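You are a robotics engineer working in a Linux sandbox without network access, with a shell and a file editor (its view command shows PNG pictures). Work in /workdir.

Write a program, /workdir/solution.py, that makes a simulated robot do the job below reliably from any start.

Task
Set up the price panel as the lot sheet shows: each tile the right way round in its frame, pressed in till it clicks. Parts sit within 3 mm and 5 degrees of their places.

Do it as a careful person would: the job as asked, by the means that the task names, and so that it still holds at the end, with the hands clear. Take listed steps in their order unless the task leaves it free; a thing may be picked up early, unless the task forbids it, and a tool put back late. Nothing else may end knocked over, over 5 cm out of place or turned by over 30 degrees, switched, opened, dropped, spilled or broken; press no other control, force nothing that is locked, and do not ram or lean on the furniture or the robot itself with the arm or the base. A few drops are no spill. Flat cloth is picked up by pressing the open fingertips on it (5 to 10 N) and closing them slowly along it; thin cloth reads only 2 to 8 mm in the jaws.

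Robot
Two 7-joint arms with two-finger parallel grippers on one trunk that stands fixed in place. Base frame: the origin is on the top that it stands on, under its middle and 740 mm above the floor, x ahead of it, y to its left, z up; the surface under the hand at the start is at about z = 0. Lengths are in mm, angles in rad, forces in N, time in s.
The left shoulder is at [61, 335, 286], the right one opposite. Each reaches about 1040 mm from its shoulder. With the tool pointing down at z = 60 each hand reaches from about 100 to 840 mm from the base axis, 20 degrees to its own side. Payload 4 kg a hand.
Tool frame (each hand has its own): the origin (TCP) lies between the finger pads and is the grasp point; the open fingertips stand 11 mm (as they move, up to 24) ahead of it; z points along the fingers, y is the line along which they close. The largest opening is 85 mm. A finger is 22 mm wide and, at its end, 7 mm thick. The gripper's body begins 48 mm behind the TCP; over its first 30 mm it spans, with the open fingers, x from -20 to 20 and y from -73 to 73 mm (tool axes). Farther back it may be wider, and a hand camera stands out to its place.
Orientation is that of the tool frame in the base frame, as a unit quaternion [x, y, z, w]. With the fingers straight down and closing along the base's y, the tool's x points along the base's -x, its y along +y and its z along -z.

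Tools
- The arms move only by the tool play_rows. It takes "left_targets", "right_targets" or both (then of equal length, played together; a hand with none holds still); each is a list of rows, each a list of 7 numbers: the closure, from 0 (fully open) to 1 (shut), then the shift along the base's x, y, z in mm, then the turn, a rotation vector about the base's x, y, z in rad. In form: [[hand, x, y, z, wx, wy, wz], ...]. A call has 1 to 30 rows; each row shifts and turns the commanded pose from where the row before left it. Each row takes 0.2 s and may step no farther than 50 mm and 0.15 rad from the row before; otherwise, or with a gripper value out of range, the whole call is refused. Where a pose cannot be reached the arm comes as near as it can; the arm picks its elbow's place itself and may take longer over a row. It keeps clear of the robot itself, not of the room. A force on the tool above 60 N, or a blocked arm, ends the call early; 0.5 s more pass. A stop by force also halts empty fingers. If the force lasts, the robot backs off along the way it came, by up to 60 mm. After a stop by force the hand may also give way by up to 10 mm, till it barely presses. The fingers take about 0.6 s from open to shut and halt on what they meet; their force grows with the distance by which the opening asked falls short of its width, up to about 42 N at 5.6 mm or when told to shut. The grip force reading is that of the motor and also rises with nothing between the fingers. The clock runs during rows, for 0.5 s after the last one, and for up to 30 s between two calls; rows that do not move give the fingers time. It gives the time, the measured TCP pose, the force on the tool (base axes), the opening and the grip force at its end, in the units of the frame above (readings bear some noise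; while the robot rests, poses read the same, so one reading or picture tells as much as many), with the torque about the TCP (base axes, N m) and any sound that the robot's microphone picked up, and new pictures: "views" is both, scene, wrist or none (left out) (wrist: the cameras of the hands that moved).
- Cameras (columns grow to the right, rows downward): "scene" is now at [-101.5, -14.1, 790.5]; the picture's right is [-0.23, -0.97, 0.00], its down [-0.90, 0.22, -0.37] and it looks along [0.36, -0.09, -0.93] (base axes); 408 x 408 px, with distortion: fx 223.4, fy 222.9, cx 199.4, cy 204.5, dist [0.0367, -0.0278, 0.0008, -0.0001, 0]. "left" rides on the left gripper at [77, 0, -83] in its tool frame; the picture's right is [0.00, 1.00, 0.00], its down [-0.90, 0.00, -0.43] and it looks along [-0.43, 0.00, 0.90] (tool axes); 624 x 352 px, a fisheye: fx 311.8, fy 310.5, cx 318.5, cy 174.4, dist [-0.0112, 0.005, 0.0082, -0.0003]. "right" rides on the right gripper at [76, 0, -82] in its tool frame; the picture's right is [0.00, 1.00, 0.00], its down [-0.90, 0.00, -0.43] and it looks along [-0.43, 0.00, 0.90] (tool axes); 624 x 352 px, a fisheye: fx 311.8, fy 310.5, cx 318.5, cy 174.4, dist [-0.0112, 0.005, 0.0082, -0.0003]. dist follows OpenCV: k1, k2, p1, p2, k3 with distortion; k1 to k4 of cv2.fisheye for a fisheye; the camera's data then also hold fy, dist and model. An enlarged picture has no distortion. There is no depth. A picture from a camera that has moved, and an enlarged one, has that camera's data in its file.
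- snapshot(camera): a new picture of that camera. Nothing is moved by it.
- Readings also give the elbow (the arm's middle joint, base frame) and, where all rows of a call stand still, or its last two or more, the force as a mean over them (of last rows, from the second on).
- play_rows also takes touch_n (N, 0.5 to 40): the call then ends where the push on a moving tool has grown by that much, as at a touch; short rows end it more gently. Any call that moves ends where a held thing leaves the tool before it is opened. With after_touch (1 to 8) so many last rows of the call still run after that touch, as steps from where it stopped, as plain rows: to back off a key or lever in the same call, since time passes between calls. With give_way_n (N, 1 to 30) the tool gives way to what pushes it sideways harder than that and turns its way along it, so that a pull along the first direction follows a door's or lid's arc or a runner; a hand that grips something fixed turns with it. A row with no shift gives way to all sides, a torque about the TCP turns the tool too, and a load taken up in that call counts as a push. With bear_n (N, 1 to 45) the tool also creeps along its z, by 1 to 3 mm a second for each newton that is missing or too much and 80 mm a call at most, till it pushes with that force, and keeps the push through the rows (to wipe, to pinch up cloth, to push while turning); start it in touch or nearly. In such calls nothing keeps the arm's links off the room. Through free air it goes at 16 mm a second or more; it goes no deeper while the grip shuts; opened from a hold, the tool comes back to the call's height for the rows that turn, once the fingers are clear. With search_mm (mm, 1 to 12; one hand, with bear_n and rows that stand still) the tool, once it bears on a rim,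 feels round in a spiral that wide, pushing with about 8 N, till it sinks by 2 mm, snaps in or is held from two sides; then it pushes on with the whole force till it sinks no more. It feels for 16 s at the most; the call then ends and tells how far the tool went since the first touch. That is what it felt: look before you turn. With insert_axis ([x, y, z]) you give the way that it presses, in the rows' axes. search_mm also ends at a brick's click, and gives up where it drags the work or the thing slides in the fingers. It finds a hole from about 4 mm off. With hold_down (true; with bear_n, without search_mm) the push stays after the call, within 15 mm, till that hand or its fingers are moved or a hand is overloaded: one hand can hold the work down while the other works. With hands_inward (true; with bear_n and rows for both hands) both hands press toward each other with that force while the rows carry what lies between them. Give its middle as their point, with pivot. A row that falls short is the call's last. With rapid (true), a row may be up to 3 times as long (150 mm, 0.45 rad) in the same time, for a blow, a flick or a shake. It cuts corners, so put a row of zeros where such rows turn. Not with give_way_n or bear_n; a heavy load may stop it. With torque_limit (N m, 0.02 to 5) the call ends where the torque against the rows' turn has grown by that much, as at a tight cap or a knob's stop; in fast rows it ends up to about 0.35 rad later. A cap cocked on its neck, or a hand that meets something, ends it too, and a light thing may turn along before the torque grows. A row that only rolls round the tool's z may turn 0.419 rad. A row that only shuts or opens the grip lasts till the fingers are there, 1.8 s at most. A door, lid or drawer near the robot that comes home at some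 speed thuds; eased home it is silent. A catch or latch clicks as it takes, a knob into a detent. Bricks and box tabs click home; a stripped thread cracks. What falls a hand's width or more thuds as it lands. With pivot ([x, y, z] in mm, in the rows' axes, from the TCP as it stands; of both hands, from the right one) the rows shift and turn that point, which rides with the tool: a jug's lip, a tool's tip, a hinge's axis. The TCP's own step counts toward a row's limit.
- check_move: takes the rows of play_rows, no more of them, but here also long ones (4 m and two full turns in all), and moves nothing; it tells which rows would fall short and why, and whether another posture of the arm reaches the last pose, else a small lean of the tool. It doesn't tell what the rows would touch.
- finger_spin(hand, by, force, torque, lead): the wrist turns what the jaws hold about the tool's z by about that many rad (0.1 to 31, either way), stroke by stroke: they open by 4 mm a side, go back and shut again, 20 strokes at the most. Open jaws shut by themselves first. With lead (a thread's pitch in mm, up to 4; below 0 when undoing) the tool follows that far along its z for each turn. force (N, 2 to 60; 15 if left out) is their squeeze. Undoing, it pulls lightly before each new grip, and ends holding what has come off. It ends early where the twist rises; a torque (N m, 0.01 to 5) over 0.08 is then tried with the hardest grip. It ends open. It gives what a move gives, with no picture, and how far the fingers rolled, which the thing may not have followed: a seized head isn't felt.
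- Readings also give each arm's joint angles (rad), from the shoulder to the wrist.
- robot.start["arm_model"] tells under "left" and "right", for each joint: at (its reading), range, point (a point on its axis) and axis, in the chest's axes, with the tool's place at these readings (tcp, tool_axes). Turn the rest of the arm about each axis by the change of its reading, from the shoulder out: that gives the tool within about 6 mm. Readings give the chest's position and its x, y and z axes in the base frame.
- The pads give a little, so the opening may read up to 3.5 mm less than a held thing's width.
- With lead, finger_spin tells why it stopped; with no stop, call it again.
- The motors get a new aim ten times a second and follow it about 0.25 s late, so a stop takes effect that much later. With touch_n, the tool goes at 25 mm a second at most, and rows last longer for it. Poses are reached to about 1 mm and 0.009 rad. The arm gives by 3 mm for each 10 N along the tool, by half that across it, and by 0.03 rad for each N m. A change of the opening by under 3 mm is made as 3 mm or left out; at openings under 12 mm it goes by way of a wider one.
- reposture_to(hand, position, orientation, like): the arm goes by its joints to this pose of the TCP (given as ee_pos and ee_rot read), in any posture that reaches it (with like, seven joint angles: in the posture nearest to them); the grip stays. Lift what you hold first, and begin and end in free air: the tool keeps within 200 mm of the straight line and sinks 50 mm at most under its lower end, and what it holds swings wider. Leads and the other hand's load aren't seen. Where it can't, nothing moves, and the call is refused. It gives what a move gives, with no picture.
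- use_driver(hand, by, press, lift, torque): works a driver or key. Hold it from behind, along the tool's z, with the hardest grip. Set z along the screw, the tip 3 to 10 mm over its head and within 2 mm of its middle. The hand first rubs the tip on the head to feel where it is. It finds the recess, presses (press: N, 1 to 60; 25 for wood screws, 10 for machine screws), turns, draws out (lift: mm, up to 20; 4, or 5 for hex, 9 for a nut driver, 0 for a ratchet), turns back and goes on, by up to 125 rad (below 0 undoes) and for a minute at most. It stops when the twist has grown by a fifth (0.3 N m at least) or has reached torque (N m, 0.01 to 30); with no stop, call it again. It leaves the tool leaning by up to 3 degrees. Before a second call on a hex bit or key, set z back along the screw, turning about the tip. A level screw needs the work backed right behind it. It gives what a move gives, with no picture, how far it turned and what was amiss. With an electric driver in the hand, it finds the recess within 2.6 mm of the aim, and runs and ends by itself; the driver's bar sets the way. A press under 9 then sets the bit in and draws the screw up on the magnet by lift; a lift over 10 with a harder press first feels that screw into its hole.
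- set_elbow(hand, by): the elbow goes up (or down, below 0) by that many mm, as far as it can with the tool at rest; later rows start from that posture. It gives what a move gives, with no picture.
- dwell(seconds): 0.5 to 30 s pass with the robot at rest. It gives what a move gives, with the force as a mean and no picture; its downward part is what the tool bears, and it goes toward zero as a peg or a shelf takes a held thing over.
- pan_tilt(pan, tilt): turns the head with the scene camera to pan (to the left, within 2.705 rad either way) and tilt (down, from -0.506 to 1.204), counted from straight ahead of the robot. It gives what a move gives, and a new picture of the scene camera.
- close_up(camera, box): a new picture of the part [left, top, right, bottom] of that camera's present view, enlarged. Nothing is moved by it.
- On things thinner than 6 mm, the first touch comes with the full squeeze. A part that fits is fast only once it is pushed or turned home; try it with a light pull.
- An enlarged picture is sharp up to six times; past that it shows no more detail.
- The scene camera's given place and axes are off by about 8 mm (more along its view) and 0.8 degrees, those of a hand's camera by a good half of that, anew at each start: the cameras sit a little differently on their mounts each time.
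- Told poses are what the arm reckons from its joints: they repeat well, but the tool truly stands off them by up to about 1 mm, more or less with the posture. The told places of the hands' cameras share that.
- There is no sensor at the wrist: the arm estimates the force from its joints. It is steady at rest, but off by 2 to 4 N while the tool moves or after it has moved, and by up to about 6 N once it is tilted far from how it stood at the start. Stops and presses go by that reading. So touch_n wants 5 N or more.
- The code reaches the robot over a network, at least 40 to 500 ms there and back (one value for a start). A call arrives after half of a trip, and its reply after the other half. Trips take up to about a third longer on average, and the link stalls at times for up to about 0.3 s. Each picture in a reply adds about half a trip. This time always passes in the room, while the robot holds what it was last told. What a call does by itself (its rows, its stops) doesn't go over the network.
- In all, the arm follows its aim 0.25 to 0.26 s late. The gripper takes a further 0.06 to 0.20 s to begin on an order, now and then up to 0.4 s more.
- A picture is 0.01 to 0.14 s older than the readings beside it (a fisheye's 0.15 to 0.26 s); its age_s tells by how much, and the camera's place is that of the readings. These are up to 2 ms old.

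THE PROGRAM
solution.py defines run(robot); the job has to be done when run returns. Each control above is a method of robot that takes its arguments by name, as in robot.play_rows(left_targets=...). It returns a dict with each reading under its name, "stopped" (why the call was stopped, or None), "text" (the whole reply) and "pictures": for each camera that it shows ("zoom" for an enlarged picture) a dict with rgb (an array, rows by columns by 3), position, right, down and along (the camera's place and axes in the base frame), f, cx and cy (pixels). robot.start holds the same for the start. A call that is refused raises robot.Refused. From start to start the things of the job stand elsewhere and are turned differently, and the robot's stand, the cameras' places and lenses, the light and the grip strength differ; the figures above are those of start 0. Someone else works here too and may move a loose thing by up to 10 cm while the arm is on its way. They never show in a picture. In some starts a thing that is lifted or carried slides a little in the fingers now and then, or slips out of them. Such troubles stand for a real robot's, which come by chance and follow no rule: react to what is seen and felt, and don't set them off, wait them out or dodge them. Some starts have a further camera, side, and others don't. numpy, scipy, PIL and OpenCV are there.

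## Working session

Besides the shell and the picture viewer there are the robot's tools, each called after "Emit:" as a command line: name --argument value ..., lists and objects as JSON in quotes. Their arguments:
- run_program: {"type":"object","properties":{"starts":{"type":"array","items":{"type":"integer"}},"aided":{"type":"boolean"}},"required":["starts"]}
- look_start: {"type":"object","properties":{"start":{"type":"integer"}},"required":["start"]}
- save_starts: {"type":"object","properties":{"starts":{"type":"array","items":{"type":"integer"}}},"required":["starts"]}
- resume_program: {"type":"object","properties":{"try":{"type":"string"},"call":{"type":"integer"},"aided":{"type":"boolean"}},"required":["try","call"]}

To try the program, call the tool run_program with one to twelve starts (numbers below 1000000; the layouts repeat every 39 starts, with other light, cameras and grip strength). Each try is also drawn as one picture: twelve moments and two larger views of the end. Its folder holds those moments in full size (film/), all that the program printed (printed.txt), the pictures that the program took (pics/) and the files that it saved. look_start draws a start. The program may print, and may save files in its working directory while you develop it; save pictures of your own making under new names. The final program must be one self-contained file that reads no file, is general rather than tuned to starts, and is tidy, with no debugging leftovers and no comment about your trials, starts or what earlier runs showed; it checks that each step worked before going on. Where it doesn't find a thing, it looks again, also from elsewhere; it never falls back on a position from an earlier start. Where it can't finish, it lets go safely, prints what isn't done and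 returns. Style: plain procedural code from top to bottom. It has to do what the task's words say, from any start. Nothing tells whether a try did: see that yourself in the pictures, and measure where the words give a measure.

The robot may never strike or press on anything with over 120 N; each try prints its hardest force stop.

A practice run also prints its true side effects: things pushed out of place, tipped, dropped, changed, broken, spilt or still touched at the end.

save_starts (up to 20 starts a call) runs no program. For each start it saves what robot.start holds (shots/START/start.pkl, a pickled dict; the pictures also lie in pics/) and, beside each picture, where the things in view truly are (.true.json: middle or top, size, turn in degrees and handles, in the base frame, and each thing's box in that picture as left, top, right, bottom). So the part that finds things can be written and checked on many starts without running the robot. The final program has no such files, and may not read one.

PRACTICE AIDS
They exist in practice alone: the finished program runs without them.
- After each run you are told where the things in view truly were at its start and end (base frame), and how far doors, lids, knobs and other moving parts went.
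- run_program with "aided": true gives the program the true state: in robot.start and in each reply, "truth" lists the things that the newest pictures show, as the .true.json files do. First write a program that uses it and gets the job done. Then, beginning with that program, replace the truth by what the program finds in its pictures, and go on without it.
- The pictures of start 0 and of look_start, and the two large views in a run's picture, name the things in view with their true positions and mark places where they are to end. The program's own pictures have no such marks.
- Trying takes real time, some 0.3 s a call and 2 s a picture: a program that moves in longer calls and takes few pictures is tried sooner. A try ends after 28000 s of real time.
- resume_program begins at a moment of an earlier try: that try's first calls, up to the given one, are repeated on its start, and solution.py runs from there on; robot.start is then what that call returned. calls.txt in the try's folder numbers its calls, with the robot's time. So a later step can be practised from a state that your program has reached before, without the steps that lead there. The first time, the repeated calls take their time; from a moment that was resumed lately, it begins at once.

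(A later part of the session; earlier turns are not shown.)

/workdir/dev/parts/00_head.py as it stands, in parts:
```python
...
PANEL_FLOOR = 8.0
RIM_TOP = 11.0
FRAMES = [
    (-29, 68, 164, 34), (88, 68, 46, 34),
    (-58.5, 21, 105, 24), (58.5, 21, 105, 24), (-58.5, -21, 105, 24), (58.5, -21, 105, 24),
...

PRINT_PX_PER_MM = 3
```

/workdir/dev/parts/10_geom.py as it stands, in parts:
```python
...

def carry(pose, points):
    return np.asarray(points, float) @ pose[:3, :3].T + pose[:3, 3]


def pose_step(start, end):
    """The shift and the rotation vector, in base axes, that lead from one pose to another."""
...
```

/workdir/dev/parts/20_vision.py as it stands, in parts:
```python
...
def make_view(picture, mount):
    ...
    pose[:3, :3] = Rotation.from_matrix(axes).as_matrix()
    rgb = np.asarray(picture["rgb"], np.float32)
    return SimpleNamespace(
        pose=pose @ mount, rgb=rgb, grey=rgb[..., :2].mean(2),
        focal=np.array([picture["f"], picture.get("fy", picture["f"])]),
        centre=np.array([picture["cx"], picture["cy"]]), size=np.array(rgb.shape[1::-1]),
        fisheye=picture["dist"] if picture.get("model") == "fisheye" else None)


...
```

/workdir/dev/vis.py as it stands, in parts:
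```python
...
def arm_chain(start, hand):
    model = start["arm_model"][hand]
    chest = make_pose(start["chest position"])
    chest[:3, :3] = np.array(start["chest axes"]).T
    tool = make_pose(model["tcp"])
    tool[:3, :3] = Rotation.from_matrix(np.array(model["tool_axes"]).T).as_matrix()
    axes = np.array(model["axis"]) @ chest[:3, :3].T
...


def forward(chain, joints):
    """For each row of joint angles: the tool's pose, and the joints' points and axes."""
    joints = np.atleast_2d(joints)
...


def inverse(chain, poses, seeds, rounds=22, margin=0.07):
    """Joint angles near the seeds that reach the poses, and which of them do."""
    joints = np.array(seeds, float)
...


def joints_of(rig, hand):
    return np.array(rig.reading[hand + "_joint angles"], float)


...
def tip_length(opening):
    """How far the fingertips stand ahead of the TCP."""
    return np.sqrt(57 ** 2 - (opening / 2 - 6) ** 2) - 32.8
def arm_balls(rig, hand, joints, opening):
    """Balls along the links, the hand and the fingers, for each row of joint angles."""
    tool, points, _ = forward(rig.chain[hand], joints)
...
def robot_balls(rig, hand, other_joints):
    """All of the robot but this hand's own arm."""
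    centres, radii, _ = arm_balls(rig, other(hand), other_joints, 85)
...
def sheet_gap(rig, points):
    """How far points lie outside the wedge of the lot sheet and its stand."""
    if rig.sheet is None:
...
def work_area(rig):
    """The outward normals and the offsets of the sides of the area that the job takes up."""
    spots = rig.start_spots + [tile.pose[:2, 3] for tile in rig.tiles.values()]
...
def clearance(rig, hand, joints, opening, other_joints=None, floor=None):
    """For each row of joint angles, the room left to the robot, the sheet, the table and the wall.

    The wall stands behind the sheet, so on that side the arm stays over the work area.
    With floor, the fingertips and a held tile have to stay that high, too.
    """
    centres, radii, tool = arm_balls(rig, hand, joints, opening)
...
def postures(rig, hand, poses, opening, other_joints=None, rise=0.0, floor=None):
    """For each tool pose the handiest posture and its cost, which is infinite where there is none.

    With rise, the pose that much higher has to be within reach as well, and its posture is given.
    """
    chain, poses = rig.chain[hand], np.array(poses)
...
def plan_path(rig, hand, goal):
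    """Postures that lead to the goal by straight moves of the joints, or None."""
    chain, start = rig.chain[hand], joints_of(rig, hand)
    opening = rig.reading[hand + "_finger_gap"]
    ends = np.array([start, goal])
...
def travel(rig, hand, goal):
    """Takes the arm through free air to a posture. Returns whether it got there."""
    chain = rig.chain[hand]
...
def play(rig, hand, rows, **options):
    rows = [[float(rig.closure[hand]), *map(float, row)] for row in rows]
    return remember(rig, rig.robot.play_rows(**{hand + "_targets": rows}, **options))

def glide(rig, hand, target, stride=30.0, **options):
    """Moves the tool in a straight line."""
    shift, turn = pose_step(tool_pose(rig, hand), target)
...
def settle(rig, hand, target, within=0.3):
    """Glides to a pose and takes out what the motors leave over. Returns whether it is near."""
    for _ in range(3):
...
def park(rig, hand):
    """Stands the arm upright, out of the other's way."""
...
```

View /tmp/maps0.png

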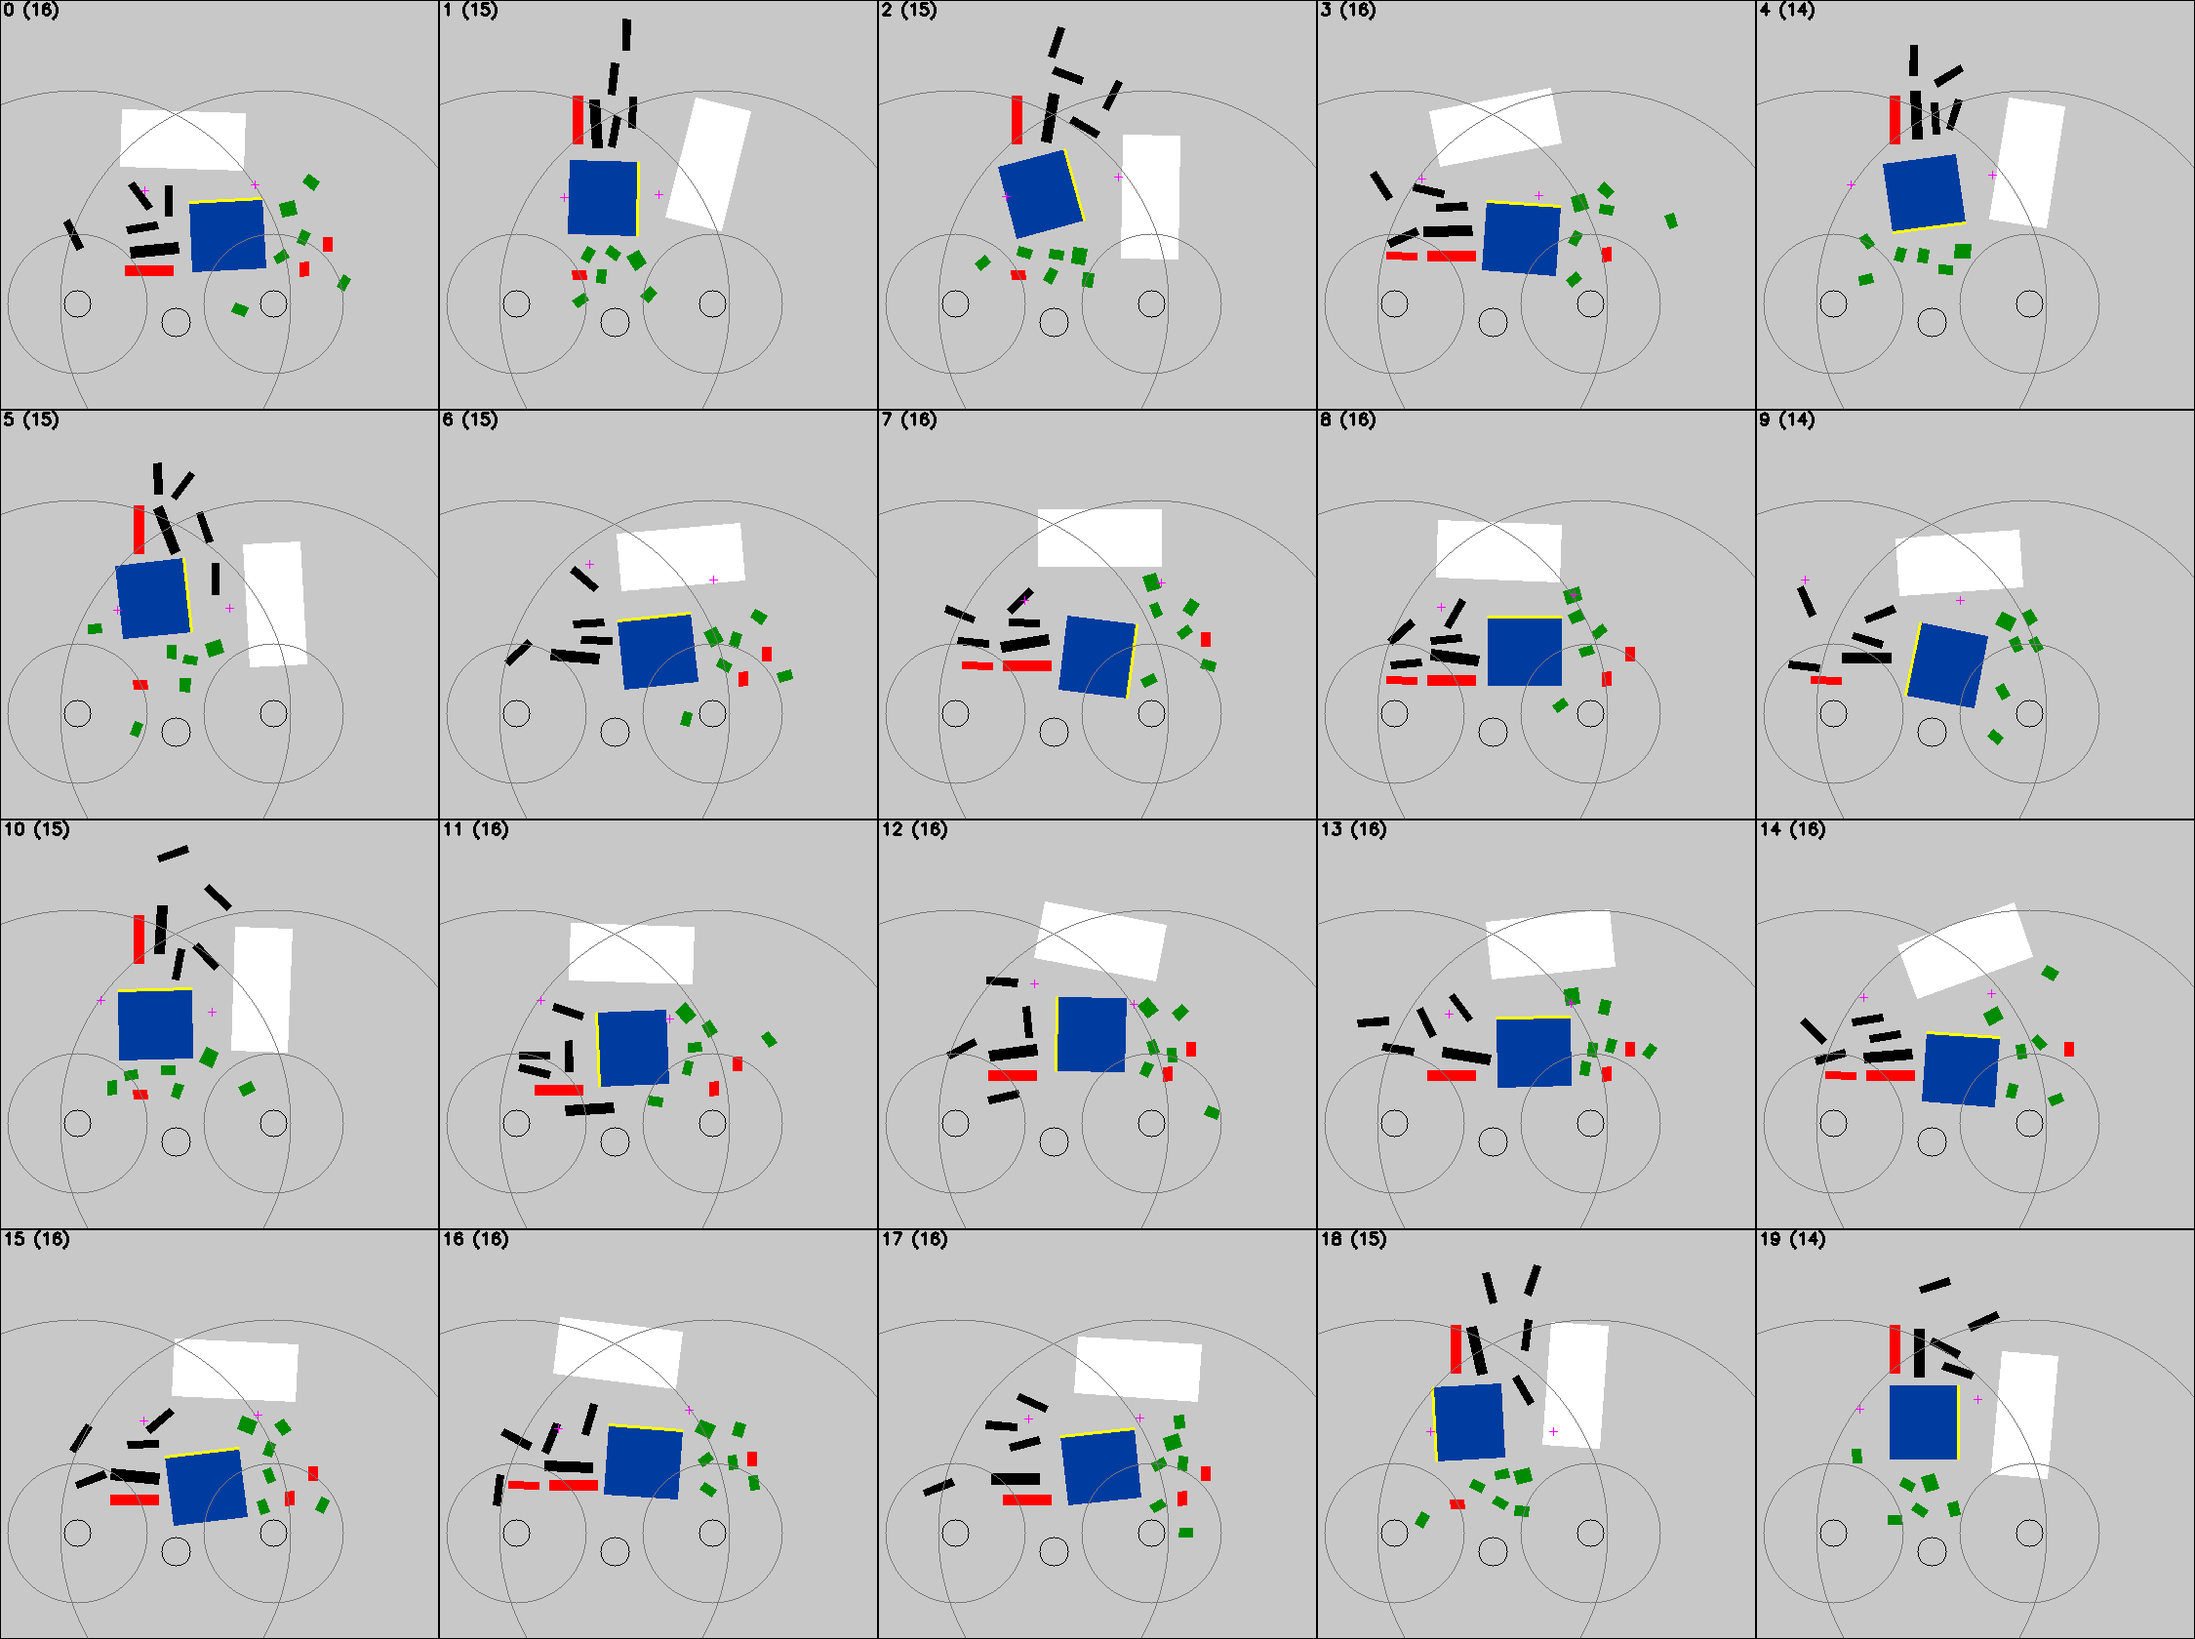

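View /tmp/maps1.png

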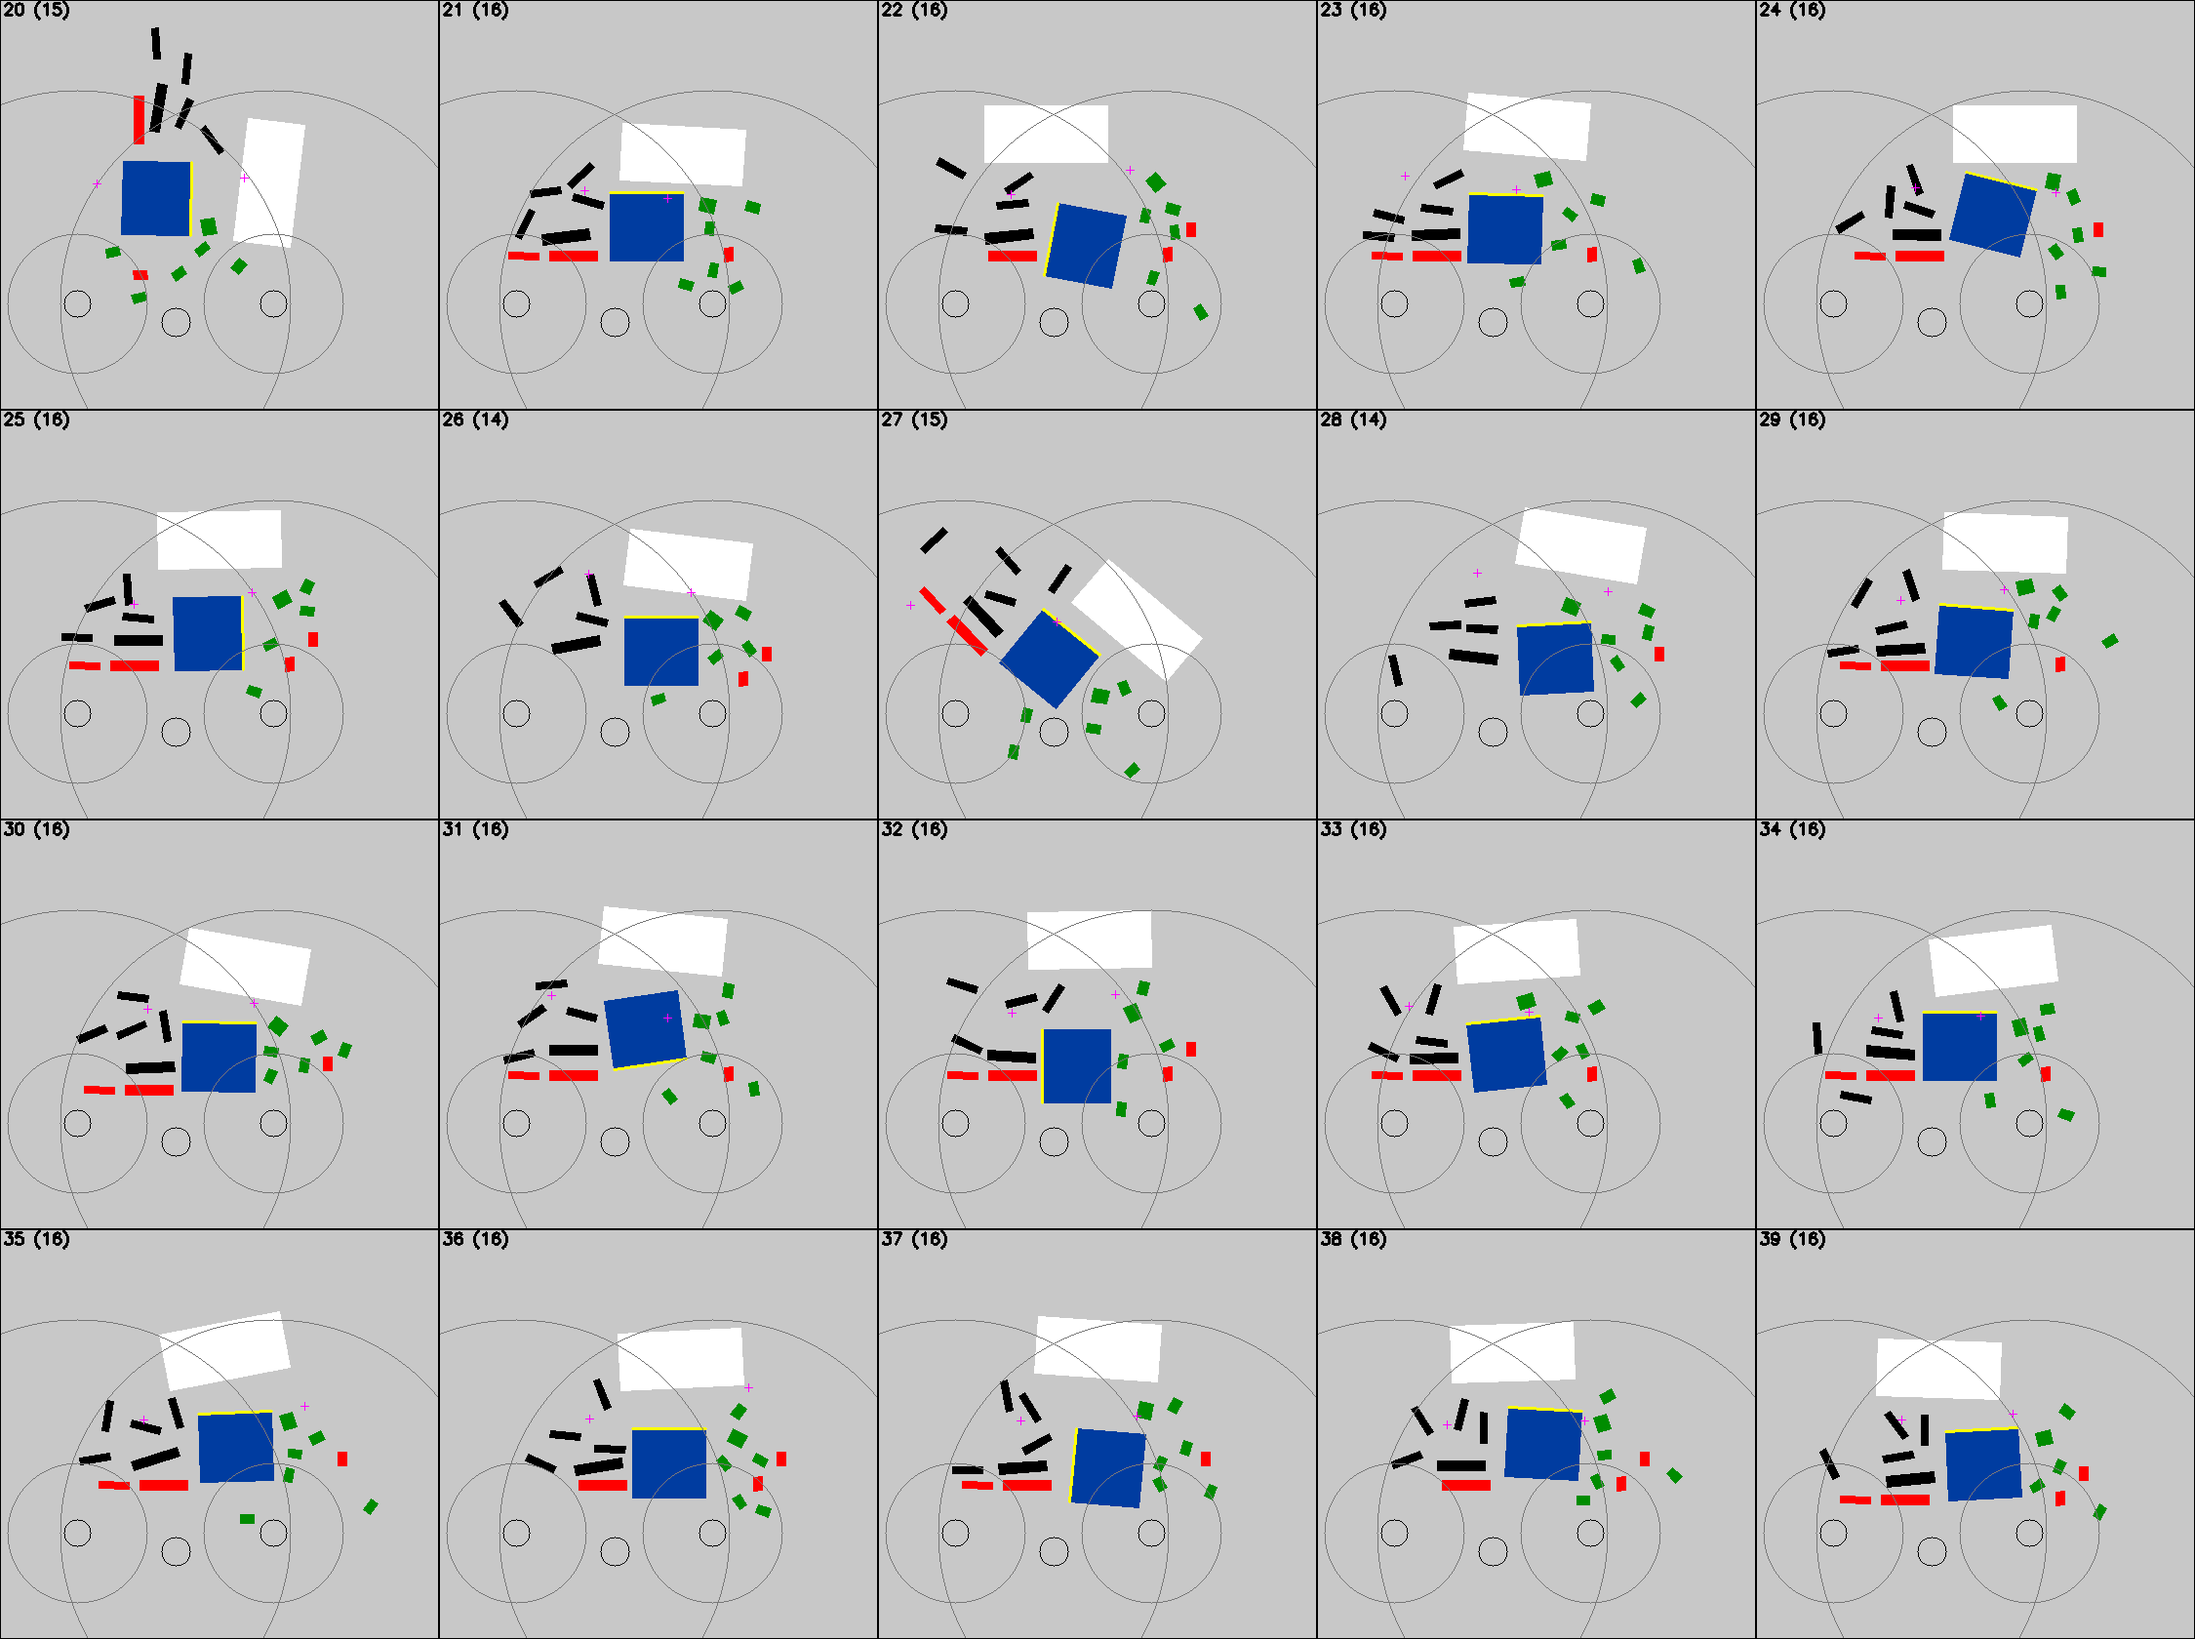

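```bash
cd /workdir; cat dev/build.sh; python - <<'EOF'
import re
p='dev/parts/20_vision.py'; s=open(p).read()
s=s.replace('''    rgb = np.asarray(picture["rgb"], np.float32)
    return SimpleNamespace(
        pose=pose @ mount, rgb=rgb, grey=rgb[..., :2].mean(2),
        focal=np.array([picture["f"], picture.get("fy", picture["f"])]),
        centre=np.array([picture["cx"], picture["cy"]]), size=np.array(rgb.shape[1::-1]),
        fisheye=picture["dist"] if picture.get("model") == "fisheye" else None)
''','''    rgb = np.asarray(picture["rgb"], np.float32)
    fisheye = picture["dist"] if picture.get("model") == "fisheye" else None
    return SimpleNamespace(
        pose=pose @ mount, rgb=rgb, grey=rgb[..., :2].mean(2), size=np.array(rgb.shape[1::-1]),
        focal=np.array([picture["f"], picture.get("fy", picture["f"])]), fisheye=fisheye,
        centre=np.array([picture["cx"], picture["cy"]]) - (0.5 if fisheye is None else 0.7))
''')
open(p,'w').write(s)
EOF
cat > dev/parts/30_arms.py <<'EOF'
# ---------------------------------------------------------------- the arms: model and planning

CAMERA_IN_TOOL = make_pose((77, 0, -83), (0, -0.444, 0)) @ make_pose(turn=(0, 0, np.pi / 2))
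HAND_DOWN = make_pose(turn=(0, np.pi, 0))
PARKED = np.array([0, 0, 0, 0.4, 0, 1.5])

# Balls (x, y, z, radius) that stand for the head's mast, and for a hand in its tool frame.
MAST_BALLS = np.array(
    [(0, 0, 15, 52)]
    + [(x, y, 90, 18) for x in range(-105, 61, 15) for y in (-14, 14)]
    + [(5 - 0.19 * z, 0, z, 22) for z in range(100, 680, 20)]
    + [(-110, 0, 700, 50), (-110, 0, 780, 70)], float)
HAND_BALLS = np.array([(0, -52, -63, 22), (0, 52, -63, 22), (0, -25, -65, 22), (0, 25, -65, 22),
                       (0, 0, -110, 42), (77, 0, -95, 28), (50, 0, -125, 25),
                       (0, 0, -160, 48), (0, 0, -210, 46), (0, 0, -260, 48)], float)
LINK_BALLS = 13


def arm_chain(start, hand):
    model = start["arm_model"][hand]
    chest = make_pose(start["chest position"])
    chest[:3, :3] = np.array(start["chest axes"]).T
    tool = make_pose(model["tcp"])
    tool[:3, :3] = Rotation.from_matrix(np.array(model["tool_axes"]).T).as_matrix()
    axes = np.array(model["axis"]) @ chest[:3, :3].T
    return SimpleNamespace(at=np.array(model["at"]), limits=np.array(model["range"]), tool=chest @ tool,
                           points=carry(chest, model["point"]),
                           axes=axes / np.linalg.norm(axes, axis=1, keepdims=True))


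def forward(chain, joints):
    """For each row of joint angles: the tool's pose, and the joints' points and axes."""
    joints = np.atleast_2d(joints)
    frame = np.tile(np.eye(4), (len(joints), 1, 1))
    points, axes = np.zeros((2, len(joints), 7, 3))
    for j, (point, axis) in enumerate(zip(chain.points, chain.axes)):
        points[:, j] = frame[:, :3, :3] @ point + frame[:, :3, 3]
        axes[:, j] = frame[:, :3, :3] @ axis
        twist = np.zeros((4, 4))
        twist[:3, :3] = np.cross(np.eye(3), axis)
        twist[:3, 3] = -twist[:3, :3] @ point
        angle = (joints[:, j] - chain.at[j])[:, None, None]
        frame = frame @ (np.eye(4) + np.sin(angle) * twist + (1 - np.cos(angle)) * (twist @ twist))
    return frame @ chain.tool, points, axes


def inverse(chain, poses, seeds, rounds=22, margin=0.07):
    """Joint angles near the seeds that reach the poses, and which of them do."""
    joints, miss = np.array(seeds, float), np.ones(len(seeds))
    low, high = chain.limits[:, 0] + margin, chain.limits[:, 1] - margin
    low[3] += 0.15
    for _ in range(rounds):
        busy = miss > 3e-4
        if not busy.any():
            break
        tool, points, axes = forward(chain, joints[busy])
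        turn = Rotation.from_matrix(poses[busy, :3, :3] @ tool[:, :3, :3].transpose(0, 2, 1)).as_rotvec()
        error = np.hstack([(poses[busy, :3, 3] - tool[:, :3, 3]) / 300, turn])
        jacobian = np.concatenate([np.cross(axes, tool[:, None, :3, 3] - points) / 300, axes], 2)
        square = jacobian.transpose(0, 2, 1) @ jacobian + 0.002 * np.eye(6)
        step = (jacobian @ np.linalg.solve(square, error[..., None]))[..., 0]
        joints[busy] += step / np.maximum(1, np.abs(step).max(1, keepdims=True) / 0.6)
        joints[:, ::2] = (joints[:, ::2] + np.pi) % (2 * np.pi) - np.pi
        joints[:, 1::2] = np.clip(joints[:, 1::2], low[1::2], high[1::2])
        miss[busy] = np.abs(error).max(1)
    return joints, (miss < 0.003) & ((joints >= low) & (joints <= high)).all(1)


def joints_of(rig, hand):
    return np.array(rig.reading[hand + "_joint angles"], float)


def parked_joints(rig, hand):
    return np.r_[PARKED, joints_of(rig, hand)[6].clip(-2.9, 2.9)]


def tool_pose(rig, hand):
    return make_pose(rig.reading[hand + "_ee_pos"],
                     Rotation.from_quat(rig.reading[hand + "_ee_rot"]).as_rotvec())


def gap_of(rig, hand):
    return rig.reading[hand + "_finger_gap"]


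def other(hand):
    return HANDS[1 - HANDS.index(hand)]


def tip_length(opening):
    """How far the fingertips stand ahead of the TCP."""
    return np.sqrt(57 ** 2 - (opening / 2 - 6) ** 2) - 32.8


def arm_balls(rig, hand, joints, opening):
    """Balls along the links, the hand and the fingers, for each row of joint angles."""
    tool, points, _ = forward(rig.chain[hand], joints)
    shoulder, elbow, wrist = points[:, 1, None], points[:, 3, None], points[:, 5, None]
    links = np.concatenate([shoulder + np.linspace(0.2, 1, 7)[:, None] * (elbow - shoulder),
                            elbow + np.linspace(1 / 6, 1, 6)[:, None] * (wrist - elbow)], 1)
    fingers = [ball for side in (-1, 1) for ball in (
        (0, side * (opening / 2 + 18), -28, 20), (0, side * (opening / 2 + 5), -3, 14))]
    local = np.vstack([HAND_BALLS, fingers])
    radii = np.r_[np.linspace(62, 48, LINK_BALLS), local[:, 3]]
    return np.concatenate([links, carry(tool, local[:, :3])], 1), radii, tool


def column_balls(rig, hand):
    x, y, _ = rig.chain[hand].points[0]
    return np.array([(x, y, z, 48 if z < 200 else 60) for z in range(10, 291, 35)])


def robot_balls(rig, hand, other_joints):
    """All of the robot but this hand's own arm."""
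    centres, radii, _ = arm_balls(rig, other(hand), other_joints, 85)
    return np.vstack([MAST_BALLS, column_balls(rig, other(hand)), np.c_[centres[0], radii]])


def ball_gap(centres, radii, balls):
    flat = centres.reshape(-1, 3)
    square = (flat ** 2).sum(1)[:, None] - 2 * flat @ balls[:, :3].T + (balls[:, :3] ** 2).sum(1)
    gap = (np.sqrt(np.maximum(square, 0)) - balls[:, 3]).min(1)
    return (gap.reshape(centres.shape[:2]) - radii).min(1)


def sheet_gap(rig, points):
    """How far points lie outside the wedge of the lot sheet and its stand."""
    if rig.sheet is None:
        return points[..., 2] - SHEET_SIZE[2] - 10
    x, y, z = np.moveaxis(carry(np.linalg.inv(rig.sheet), points), -1, 0)
    front = z * np.cos(SHEET_LEAN) - (y + SHEET_SIZE[1] / 2 + 3) * np.sin(SHEET_LEAN)
    profile = np.max([front, z - SHEET_SIZE[2], y - SHEET_SIZE[1] / 2], 0)
    side = np.abs(x) - SHEET_SIZE[0] / 2
    return np.where((profile > 0) & (side > 0), np.hypot(profile, side), np.maximum(profile, side))


def work_area(rig):
    """The outward normals and the offsets of the sides of the area that the job takes up."""
    hull = cv2.convexHull(np.array(rig.spots, np.float32))[:, 0]
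    sides = np.roll(hull, -1, 0) - hull
    normals = sides[:, ::-1] * [1, -1] / np.linalg.norm(sides, axis=1, keepdims=True)
    return normals, (normals * hull).sum(1)


def clearance(rig, hand, joints, opening, other_joints, floor=None):
    """For each row of joint angles, the room left to the robot, the sheet, the table and the wall.

    A wall may stand behind the sheet, so on that side the arm stays over the work area.
    With floor, the fingertips and a held tile have to stay that high, too.
    """
    centres, radii, tool = arm_balls(rig, hand, joints, opening)
    table = (centres[..., 2] - radii)[:, :-4].min(1) - SEATED_TOP
    if floor is not None:
        tips = [(x, side * opening / 2, tip_length(opening)) for x in (-11, 11) for side in (-1, 1)]
        ahead = carry(tool, np.vstack([tips, rig.load[hand]]))
        table = np.minimum(table, 4 * (ahead[..., 2].min(1) - floor))
        centres, radii = np.concatenate([centres, ahead], 1), np.r_[radii, np.full(ahead.shape[1], 3)]
    own = slice(LINK_BALLS - 1, None)
    upper_arm = np.linalg.norm(centres[:, own, None] - centres[:, None, :5], axis=3) - radii[:5]
    room = [table, (sheet_gap(rig, centres) - radii).min(1) - 4,
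            ball_gap(centres, radii, robot_balls(rig, hand, other_joints)),
            ball_gap(centres[:, own], radii[own], column_balls(rig, hand)),
            (upper_arm.min(2) - radii[own]).min(1)]
    normals, offsets = work_area(rig)
    room.append((offsets + 300 - centres[..., :2] @ normals.T).min((1, 2)))
    if rig.sheet is None:
        room.append((offsets + 160 - centres[..., :2] @ normals.T - radii[:, None]).min((1, 2)))
    else:
        behind = rig.sheet[:2, 1]
        wall = max(np.dot(rig.spots, behind)) + WALL_LEEWAY
        room.append((wall - centres[..., :2] @ behind - radii).min(1))
    return np.min(room, 0)


def postures(rig, hand, poses, opening, rise=0.0, floor=None):
    """For each tool pose the handiest posture and its cost, which is infinite where there is none.

    With rise, the pose that much higher has to be within reach as well, and its posture is given.
    """
    chain, poses = rig.chain[hand], np.array(poses)
    best, cost = np.zeros((len(poses), 7)), np.full(len(poses), np.inf)
    reach = poses[:, :3, 3] - 309.5 * poses[:, :3, 2] - chain.points[1]
    near = np.nonzero(np.abs(np.linalg.norm(reach, axis=1) - 490) < 250)[0]
    if not len(near):
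        return best, cost
    swings = np.array([(0, 0.5), (0.35, 0.5), (-0.35, 0.5), (0.8, 0.6), (-0.8, 0.6), (1.4, 0.7), (-1.4, 0.7)])
    which = np.repeat(near, len(swings))
    swing, lean = np.tile(swings, (len(near), 1)).T
    seeds = np.tile([0, 0, 0, 1.6, 0, 1.0, 0], (len(which), 1))
    seeds[:, 0] = chain.axes[0, 2] * np.arctan2(reach[which, 1], reach[which, 0]) + swing
    seeds[:, 1], seeds[:, 2] = lean, swing
    tool, _, axes = forward(chain, seeds)
    seeds[:, 6] = np.arctan2((np.cross(tool[:, :3, 0], poses[which, :3, 0]) * axes[:, 6]).sum(1),
                             (tool[:, :3, 0] * poses[which, :3, 0]).sum(1))
    joints, good = inverse(chain, poses[which], seeds)
    stages = [joints]
    if rise:
        joints, also = inverse(chain, shifted(poses[which], (0, 0, rise)), joints, 8)
        good &= also & (np.abs(joints - stages[0]).max(1) < 0.9)
        stages.append(joints)
    costs = np.full(len(joints), np.inf)
    if good.any():
        stages = np.array(stages)[:, good]
        parked = parked_joints(rig, other(hand))
        room = np.min([clearance(rig, hand, stage, opening, parked, floor) for stage in stages], 0)
        slack = np.minimum(stages - chain.limits[:, 0], chain.limits[:, 1] - stages).min((0, 2))
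        costs[good] = (np.abs(joints[good] - joints_of(rig, hand)).max(1) * 0.25 + np.abs(swing[good]) * 0.5
                       + np.clip(1 - room / 40, 0, 1) * 2 + np.clip(1 - slack / 0.3, 0, 1) * 2
                       + np.where(room > 0, 0, np.inf))
    costs = costs.reshape(len(near), -1)
    best[near] = joints.reshape(len(near), -1, 7)[np.arange(len(near)), costs.argmin(1)]
    cost[near] = costs.min(1)
    return best, cost


def level_path(rig, hand, start, goal, count):
    """Postures near the straight way of the joints that keep the held tile level and low."""
    chain, in_hand = rig.chain[hand], rig.in_hand[hand]
    seeds = np.linspace(start, goal, count + 1)
    tiles = forward(chain, seeds)[0] @ in_hand
    heights = np.linspace(tiles[0, 2, 3], tiles[-1, 2, 3], count + 1)
    level = np.array([flat_pose(*tile[:2, 3], height, yaw_of(tile)) for tile, height in zip(tiles, heights)])
    joints, good = inverse(chain, level @ np.linalg.inv(in_hand), seeds)
    return [start, *np.where(good[:, None], joints, seeds)[1:-1], goal]


def plan_path(rig, hand, goal):
    """Postures that lead to the goal by straight moves of the joints, or None."""
    chain, start, other_joints = rig.chain[hand], joints_of(rig, hand), joints_of(rig, other(hand))
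    ends = np.array([start, goal])
    room_at_ends = clearance(rig, hand, ends, gap_of(rig, hand), other_joints, SEATED_TOP)

    def free(a, b):
        way = np.linspace(a, b, int(np.abs(b - a)[:6].max() / 0.04 + abs(b - a)[6] / 0.15) + 2)
        wanted = (room_at_ends - 3 + 25 * np.abs(way[:, None] - ends).max(2)).min(1).clip(None, 22)
        return (clearance(rig, hand, way, gap_of(rig, hand), other_joints, SEATED_TOP) >= wanted).all()

    if rig.in_hand[hand] is not None:
        for count in (1, 2, 3, 4, 6):
            route = level_path(rig, hand, start, goal, count)
            halfway = forward(chain, np.add(route[:-1], route[1:]) / 2)[0] @ rig.in_hand[hand]
            low = halfway[:, 2, 3].max() < CARRY_HEIGHT + 15 or count == 6
            if low and all(free(a, b) for a, b in zip(route, route[1:])):
                return route[1:]
    if free(start, goal):
        return [goal]
    # Grow a tree from each end, upward at first, till the two can be joined.
    trees = [[[start]], [[goal]]]
    for tree, end in zip(trees, ends):
        for height in (40, 100, 200, 300):
            raised, good = inverse(chain, shifted(forward(chain, end)[0], (0, 0, height)), [tree[-1][-1]], 10)
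            if good[0] and free(tree[-1][-1], raised[0]):
                tree.append(tree[-1] + [raised[0]])
    pairs = sorted(((a, b) for a in trees[0] for b in trees[1]), key=lambda pair: len(pair[0]) + len(pair[1]))
    route = next((a + b[::-1] for a, b in pairs if free(a[-1], b[-1])), None)
    low, high = chain.limits[:, 0] + 0.1, chain.limits[:, 1] - 0.1
    for attempt in range(0 if route else 1500):
        grown, waiting = trees[attempt % 2], trees[1 - attempt % 2]
        aim = start + rig.random.random(7) * (goal - start) + rig.random.normal(0, 0.5, 7)
        branch = min(grown, key=lambda way: np.abs(way[-1] - aim).sum())
        step = np.clip(aim, low, high) - branch[-1]
        aim = branch[-1] + step * min(1, 0.7 / np.abs(step).max())
        if free(branch[-1], aim):
            grown.append(branch + [aim])
            facing = min(waiting, key=lambda way: np.abs(way[-1] - aim).sum())
            if free(aim, facing[-1]):
                route = (grown[-1] + facing[::-1])[::1 if attempt % 2 == 0 else -1]
                break
    if not route:
        return None
    path, at = [], 0
    while at < len(route) - 1:
        at = next(k for k in range(len(route) - 1, at, -1) if k == at + 1 or free(route[at], route[k]))
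        path.append(route[at])
    return path


# ---------------------------------------------------------------- the arms: moving

def remember(rig, reply):
    rig.reading = {**rig.reading, **reply}
    rig.clicked |= any(sound in reply["text"] for sound in ("heard: snap", "heard: click"))
    if reply["stopped"] or "heard" in reply["text"]: print("    ", reply["t"], reply["stopped"], [l for l in reply["text"].split("\n") if "heard" in l])  #DEV
    return reply


def travel(rig, hand, goal):
    """Takes the arm through free air to a posture. Returns whether it got there."""
    chain = rig.chain[hand]
    path = plan_path(rig, hand, goal)
    if path is None or len(path) > 1: print("    path", hand, path and len(path))  #DEV
    for waypoint in path or []:
        start = joints_of(rig, hand)
        places = forward(chain, np.linspace(start, waypoint, 9))[0][:, :3, 3]
        bow = np.linalg.norm(places - np.linspace(places[0], places[-1], 9), axis=1).max()
        for joints in np.linspace(start, waypoint, int(np.sqrt(bow / 60)) + 2)[1:]:
            pose = forward(chain, joints)[0][0]
            try:
                reply = remember(rig, rig.robot.reposture_to(
                    hand=hand, position=pose[:3, 3].tolist(), like=joints.tolist(),
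                    orientation=Rotation.from_matrix(pose[:3, :3]).as_quat().tolist()))
            except rig.robot.Refused as refusal:
                print("    refused", hand, start.round(2), joints.round(2), refusal)  #DEV
                return False
            if np.abs(joints_of(rig, hand) - joints).max() > 0.1: print("    off posture", hand, joints.round(2), joints_of(rig, hand).round(2))  #DEV
            if reply["stopped"] or np.abs(joints_of(rig, hand) - joints).max() > 0.8:
                return False
    return np.linalg.norm(tool_pose(rig, hand)[:3, 3] - forward(chain, goal)[0][0, :3, 3]) < 10


def play(rig, hand, rows, **options):
    rows = [[float(rig.closure[hand]), *map(float, row)] for row in rows]
    return remember(rig, rig.robot.play_rows(**{hand + "_targets": rows}, **options))


def glide(rig, hand, target, stride=30.0, **options):
    """Moves the tool in a straight line."""
    shift, turn = pose_step(tool_pose(rig, hand), target)
    count = int(min(29, max(np.linalg.norm(shift) / stride, np.linalg.norm(turn) / 0.12))) + 1
    return play(rig, hand, [np.r_[shift, turn] / count] * count, **options)


def settle(rig, hand, target, within=0.5):
    """Glides to a pose and takes out what the motors leave over. Returns whether it is near."""
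    for _ in range(3):
        stopped = glide(rig, hand, target)["stopped"]
        shift, turn = pose_step(tool_pose(rig, hand), target)
        miss = max(np.linalg.norm(shift), 80 * np.linalg.norm(turn))
        if stopped or miss < within:
            break
    return not stopped and miss < 2.0


def lift(rig, hand, by):
    return glide(rig, hand, shifted(tool_pose(rig, hand), (0, 0, by)))


def touch_down(rig, hand, depth):
    """Lowers the tool gently by this much at most. Returns whether it met something."""
    return bool(glide(rig, hand, shifted(tool_pose(rig, hand), (0, 0, -depth)), 2.0, touch_n=8)["stopped"])


def set_opening(rig, hand, opening):
    closure = float(np.clip(1 - opening / 85, 0, 1))
    if closure != rig.closure[hand]:
        rig.closure[hand] = closure
        play(rig, hand, [np.zeros(6)])


def park(rig, hand):
    """Stands the arm upright, out of the other's way."""
    goal = parked_joints(rig, hand)
    return np.abs(joints_of(rig, hand) - goal).max() < 0.3 or travel(rig, hand, goal)


def go_to(rig, hand, goal):
    """Parks the other arm and takes this one to a posture. Returns whether it got there."""
    if not park(rig, other(hand)):
        park(rig, hand)
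        park(rig, other(hand))
    rig.active = hand
    return travel(rig, hand, goal)


def make_rig(robot):
    """All that is known about the robot and the table."""
    chain = {hand: arm_chain(robot.start, hand) for hand in HANDS}
    return SimpleNamespace(
        robot=robot, reading=dict(robot.start), chain=chain, active=None, clicked=False,
        random=np.random.default_rng(0), mount={hand: np.eye(4) for hand in HANDS},
        closure={hand: 0.0 for hand in HANDS}, in_hand={hand: None for hand in HANDS},
        load={hand: np.zeros((0, 3)) for hand in HANDS}, panel=None, sheet=None, tiles={}, seated={},
        spots=[spot[:2] for hand in HANDS for spot in (chain[hand].points[1], chain[hand].tool[:3, 3])])
EOF
python - <<'EOF'
p='/workdir/dev/parts/10_geom.py'; s=open(p).read()
s=s.replace('''def carry(pose, points):
    return np.asarray(points, float) @ pose[:3, :3].T + pose[:3, 3]
''','''def carry(pose, points):
    """Points given in a pose's frame (or in that of each of several poses), in the outer frame."""
    shift = pose[:3, 3] if pose.ndim == 2 else pose[:, None, :3, 3]
    return np.asarray(points, float) @ pose[..., :3, :3].swapaxes(-1, -2) + shift
''')
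open(p,'w').write(s)
p='/workdir/dev/parts/00_head.py'; s=open(p).read()
s=s.replace("RIM_TOP = 11.0\n","RIM_TOP = 11.0\nSEATED_TOP = PANEL_FLOOR + TILE_THICKNESS\n")
s=s.replace("PRINT_PX_PER_MM = 3\n","CARRY_HEIGHT = 43.0\nWALL_LEEWAY = 100.0\nPRINT_PX_PER_MM = 3\n")
open(p,'w').write(s)
EOF
python - <<'EOF'
import sys; sys.path.insert(0,'/workdir/dev')
from truth import *
for s in range(39):
    T=truth(s); d=start(s); t=T['lot sheet']
    print(s,t['centre'],t['yaw'],'panel',T['price panel']['centre'][:2],T['price panel']['yaw'],'hands',d['left_ee_pos'],d['right_ee_pos'],[n for n in N.values() if n not in T])
EOF
```

```text
#!/bin/bash
# usage: build.sh out part...   (joins parts with two blank lines)
cd /workdir; out=$1; shift
python3 - "$out" "$@" <<'P'
import sys
open(sys.argv[1],'w').write('\n\n\n'.join(open(f).read().strip('\n') for f in sys.argv[2:])+'\n')
P
0 [621.0, -25.0, 133.0] -92.0 panel [297.0, -178.0] -87.0 hands [447.9, 104.1, 296.4] [469.5, -273.3, 255.6] ['FAO 34']
1 [538.0, -321.0, 133.0] 166.0 panel [423.0, 37.0] 179.0 hands [426.2, 170.9, 265.9] [434.1, -152.1, 280.5] ['FAO 34', '3']
2 [428.0, -331.0, 133.0] 179.0 panel [437.0, 42.0] -165.0 hands [429.8, 163.0, 295.7] [495.9, -221.9, 307.7] ['FAO 34', '3']
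3 [665.0, -10.0, 133.0] -79.0 panel [286.0, -99.0] -94.0 hands [487.5, 240.3, 245.8] [433.1, -157.1, 288.4] ['3']
4 [543.0, -328.0, 133.0] 171.0 panel [439.0, 25.0] 98.0 hands [468.2, 276.5, 324.6] [501.8, -209.4, 271.9] ['FAO 34', '3', '7']
5 [435.0, -340.0, 133.0] -177.0 panel [454.0, 75.0] -174.0 hands [414.0, 199.1, 338.4] [421.6, -184.3, 313.7] ['FAO 34', '3']
6 [597.0, -226.0, 133.0] -85.0 panel [275.0, -147.0] -84.0 hands [571.5, 85.2, 268.8] [517.1, -339.7, 268.0] ['LUBINA', 'FAO 34']
7 [661.0, -158.0, 133.0] -90.0 panel [255.0, -151.0] 173.0 hands [449.0, 96.8, 269.5] [509.6, -369.5, 321.6] ['7']
8 [617.0, -21.0, 133.0] -92.0 panel [275.0, -110.0] -90.0 hands [425.5, 175.1, 270.0] [467.8, -277.3, 299.1] ['2']
9 [577.0, -96.0, 133.0] -86.0 panel [226.0, -52.0] -11.0 hands [519.8, 431.7, 277.6] [449.1, -99.7, 314.5] ['LUBINA', '3', '7']
10 [518.0, -294.0, 133.0] 178.0 panel [400.0, 68.0] -89.0 hands [480.9, 253.5, 284.3] [442.7, -124.0, 266.2] ['FAO 34', '3']
11 [642.0, -59.0, 133.0] -92.0 panel [318.0, -62.0] 2.0 hands [482.3, 251.1, 323.8] [419.9, -187.3, 327.0] ['FAO 34']
12 [683.0, -160.0, 133.0] -101.0 panel [365.0, -127.0] -1.0 hands [539.7, 64.9, 296.3] [468.5, -274.9, 250.8] ['FAO 34']
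13 [673.0, -198.0, 133.0] -84.0 panel [306.0, -141.0] -89.0 hands [434.3, 148.6, 327.6] [472.0, -269.4, 290.8] ['FAO 34']
14 [651.0, -116.0, 133.0] -70.0 panel [246.0, -100.0] -94.0 hands [491.6, 231.0, 242.7] [503.8, -203.6, 244.1] ['7']
15 [618.0, -203.0, 133.0] -93.0 panel [220.0, -105.0] -83.0 hands [446.5, 109.7, 322.2] [464.1, -282.7, 317.7] ['FAO 34']
16 [678.0, -11.0, 133.0] -97.0 panel [304.0, -99.0] -94.0 hands [417.6, 193.1, 270.8] [480.6, -253.9, 247.5] ['7']
17 [622.0, -289.0, 133.0] -94.0 panel [288.0, -162.0] -84.0 hands [451.3, 85.7, 285.4] [456.1, -295.5, 277.5] ['FAO 34']
18 [567.0, -283.0, 133.0] 176.0 panel [441.0, 82.0] 3.0 hands [407.6, 211.4, 289.2] [408.8, -209.9, 288.5] ['FAO 34', '3']
19 [465.0, -318.0, 133.0] 175.0 panel [440.0, 25.0] 180.0 hands [485.9, 244.2, 309.1] [519.6, -159.3, 239.6] ['FAO 34', '3', '7']
20 [476.0, -320.0, 133.0] 173.0 panel [422.0, 64.0] 179.0 hands [471.7, 269.8, 270.3] [490.6, -234.1, 268.7] ['FAO 34', '3']
21 [571.0, -232.0, 133.0] -93.0 panel [325.0, -110.0] -90.0 hands [448.3, 101.8, 262.4] [422.1, -183.1, 343.7] ['3']
22 [642.0, 25.0, 133.0] -90.0 panel [260.0, -107.0] -11.0 hands [436.4, 144.1, 309.3] [516.7, -262.6, 236.7] ['FAO 34']
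23 [667.0, -119.0, 133.0] -95.0 panel [317.0, -43.0] -91.0 hands [499.9, 298.9, 246.5] [451.9, -82.9, 270.2] ['3']
24 [642.0, -286.0, 133.0] -90.0 panel [366.0, -210.0] -104.0 hands [456.7, 55.7, 280.4] [442.1, -426.1, 334.7] ['7']
25 [656.0, -150.0, 133.0] -89.0 panel [334.0, -113.0] -179.0 hands [436.6, 143.3, 307.0] [475.2, -263.0, 243.6] ['2']
26 [571.0, -253.0, 133.0] -97.0 panel [275.0, -160.0] -90.0 hands [537.1, 86.8, 287.4] [476.3, -261.5, 284.2] ['LUBINA', 'FAO 34', '2']
27 [381.0, -286.0, 133.0] -130.0 panel [248.0, 13.0] -129.0 hands [431.6, 488.3, 285.6] [375.9, -12.9, 283.0] ['3', '7']
28 [635.0, -303.0, 133.0] -100.0 panel [249.0, -215.0] -87.0 hands [541.1, 50.9, 321.1] [476.8, -396.5, 337.4] ['LUBINA', 'FAO 34', '7']
29 [644.0, -251.0, 133.0] -92.0 panel [307.0, -145.0] -94.0 hands [447.2, 106.3, 274.1] [483.8, -247.8, 288.9] ['3']
30 [597.0, -237.0, 133.0] -100.0 panel [289.0, -148.0] -91.0 hands [450.1, 94.4, 252.0] [472.8, -267.7, 235.6] ['7']
31 [683.0, -165.0, 133.0] -96.0 panel [380.0, -106.0] 98.0 hands [499.6, 214.0, 257.6] [422.8, -180.9, 310.9] ['3']
32 [688.0, -123.0, 133.0] -89.0 panel [257.0, -78.0] 0.0 hands [437.6, 141.9, 299.1] [501.0, -210.8, 250.5] ['2']
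33 [649.0, -83.0, 133.0] -86.0 panel [298.0, -49.0] -84.0 hands [462.0, 286.4, 282.9] [443.3, -123.6, 315.8] ['3']
34 [617.0, -212.0, 133.0] -83.0 panel [325.0, -96.0] -90.0 hands [422.3, 182.1, 298.9] [426.7, -169.9, 316.0] ['3']
35 [683.0, -168.0, 133.0] -79.0 panel [356.0, -206.0] -88.0 hands [447.1, 107.7, 295.6] [494.6, -440.8, 327.9] ['7']
36 [655.0, -226.0, 133.0] -87.0 panel [301.0, -187.0] -90.0 hands [452.1, 83.6, 341.6] [560.0, -459.3, 239.7] ['FAO 34']
37 [690.0, -151.0, 133.0] -94.0 panel [283.0, -185.0] -5.0 hands [445.7, 112.7, 290.9] [462.3, -286.1, 336.1] ['7']
38 [678.0, -68.0, 133.0] -88.0 panel [367.0, -174.0] -93.0 hands [432.9, 155.3, 334.5] [444.0, -314.1, 255.6] ['FAO 34']
```

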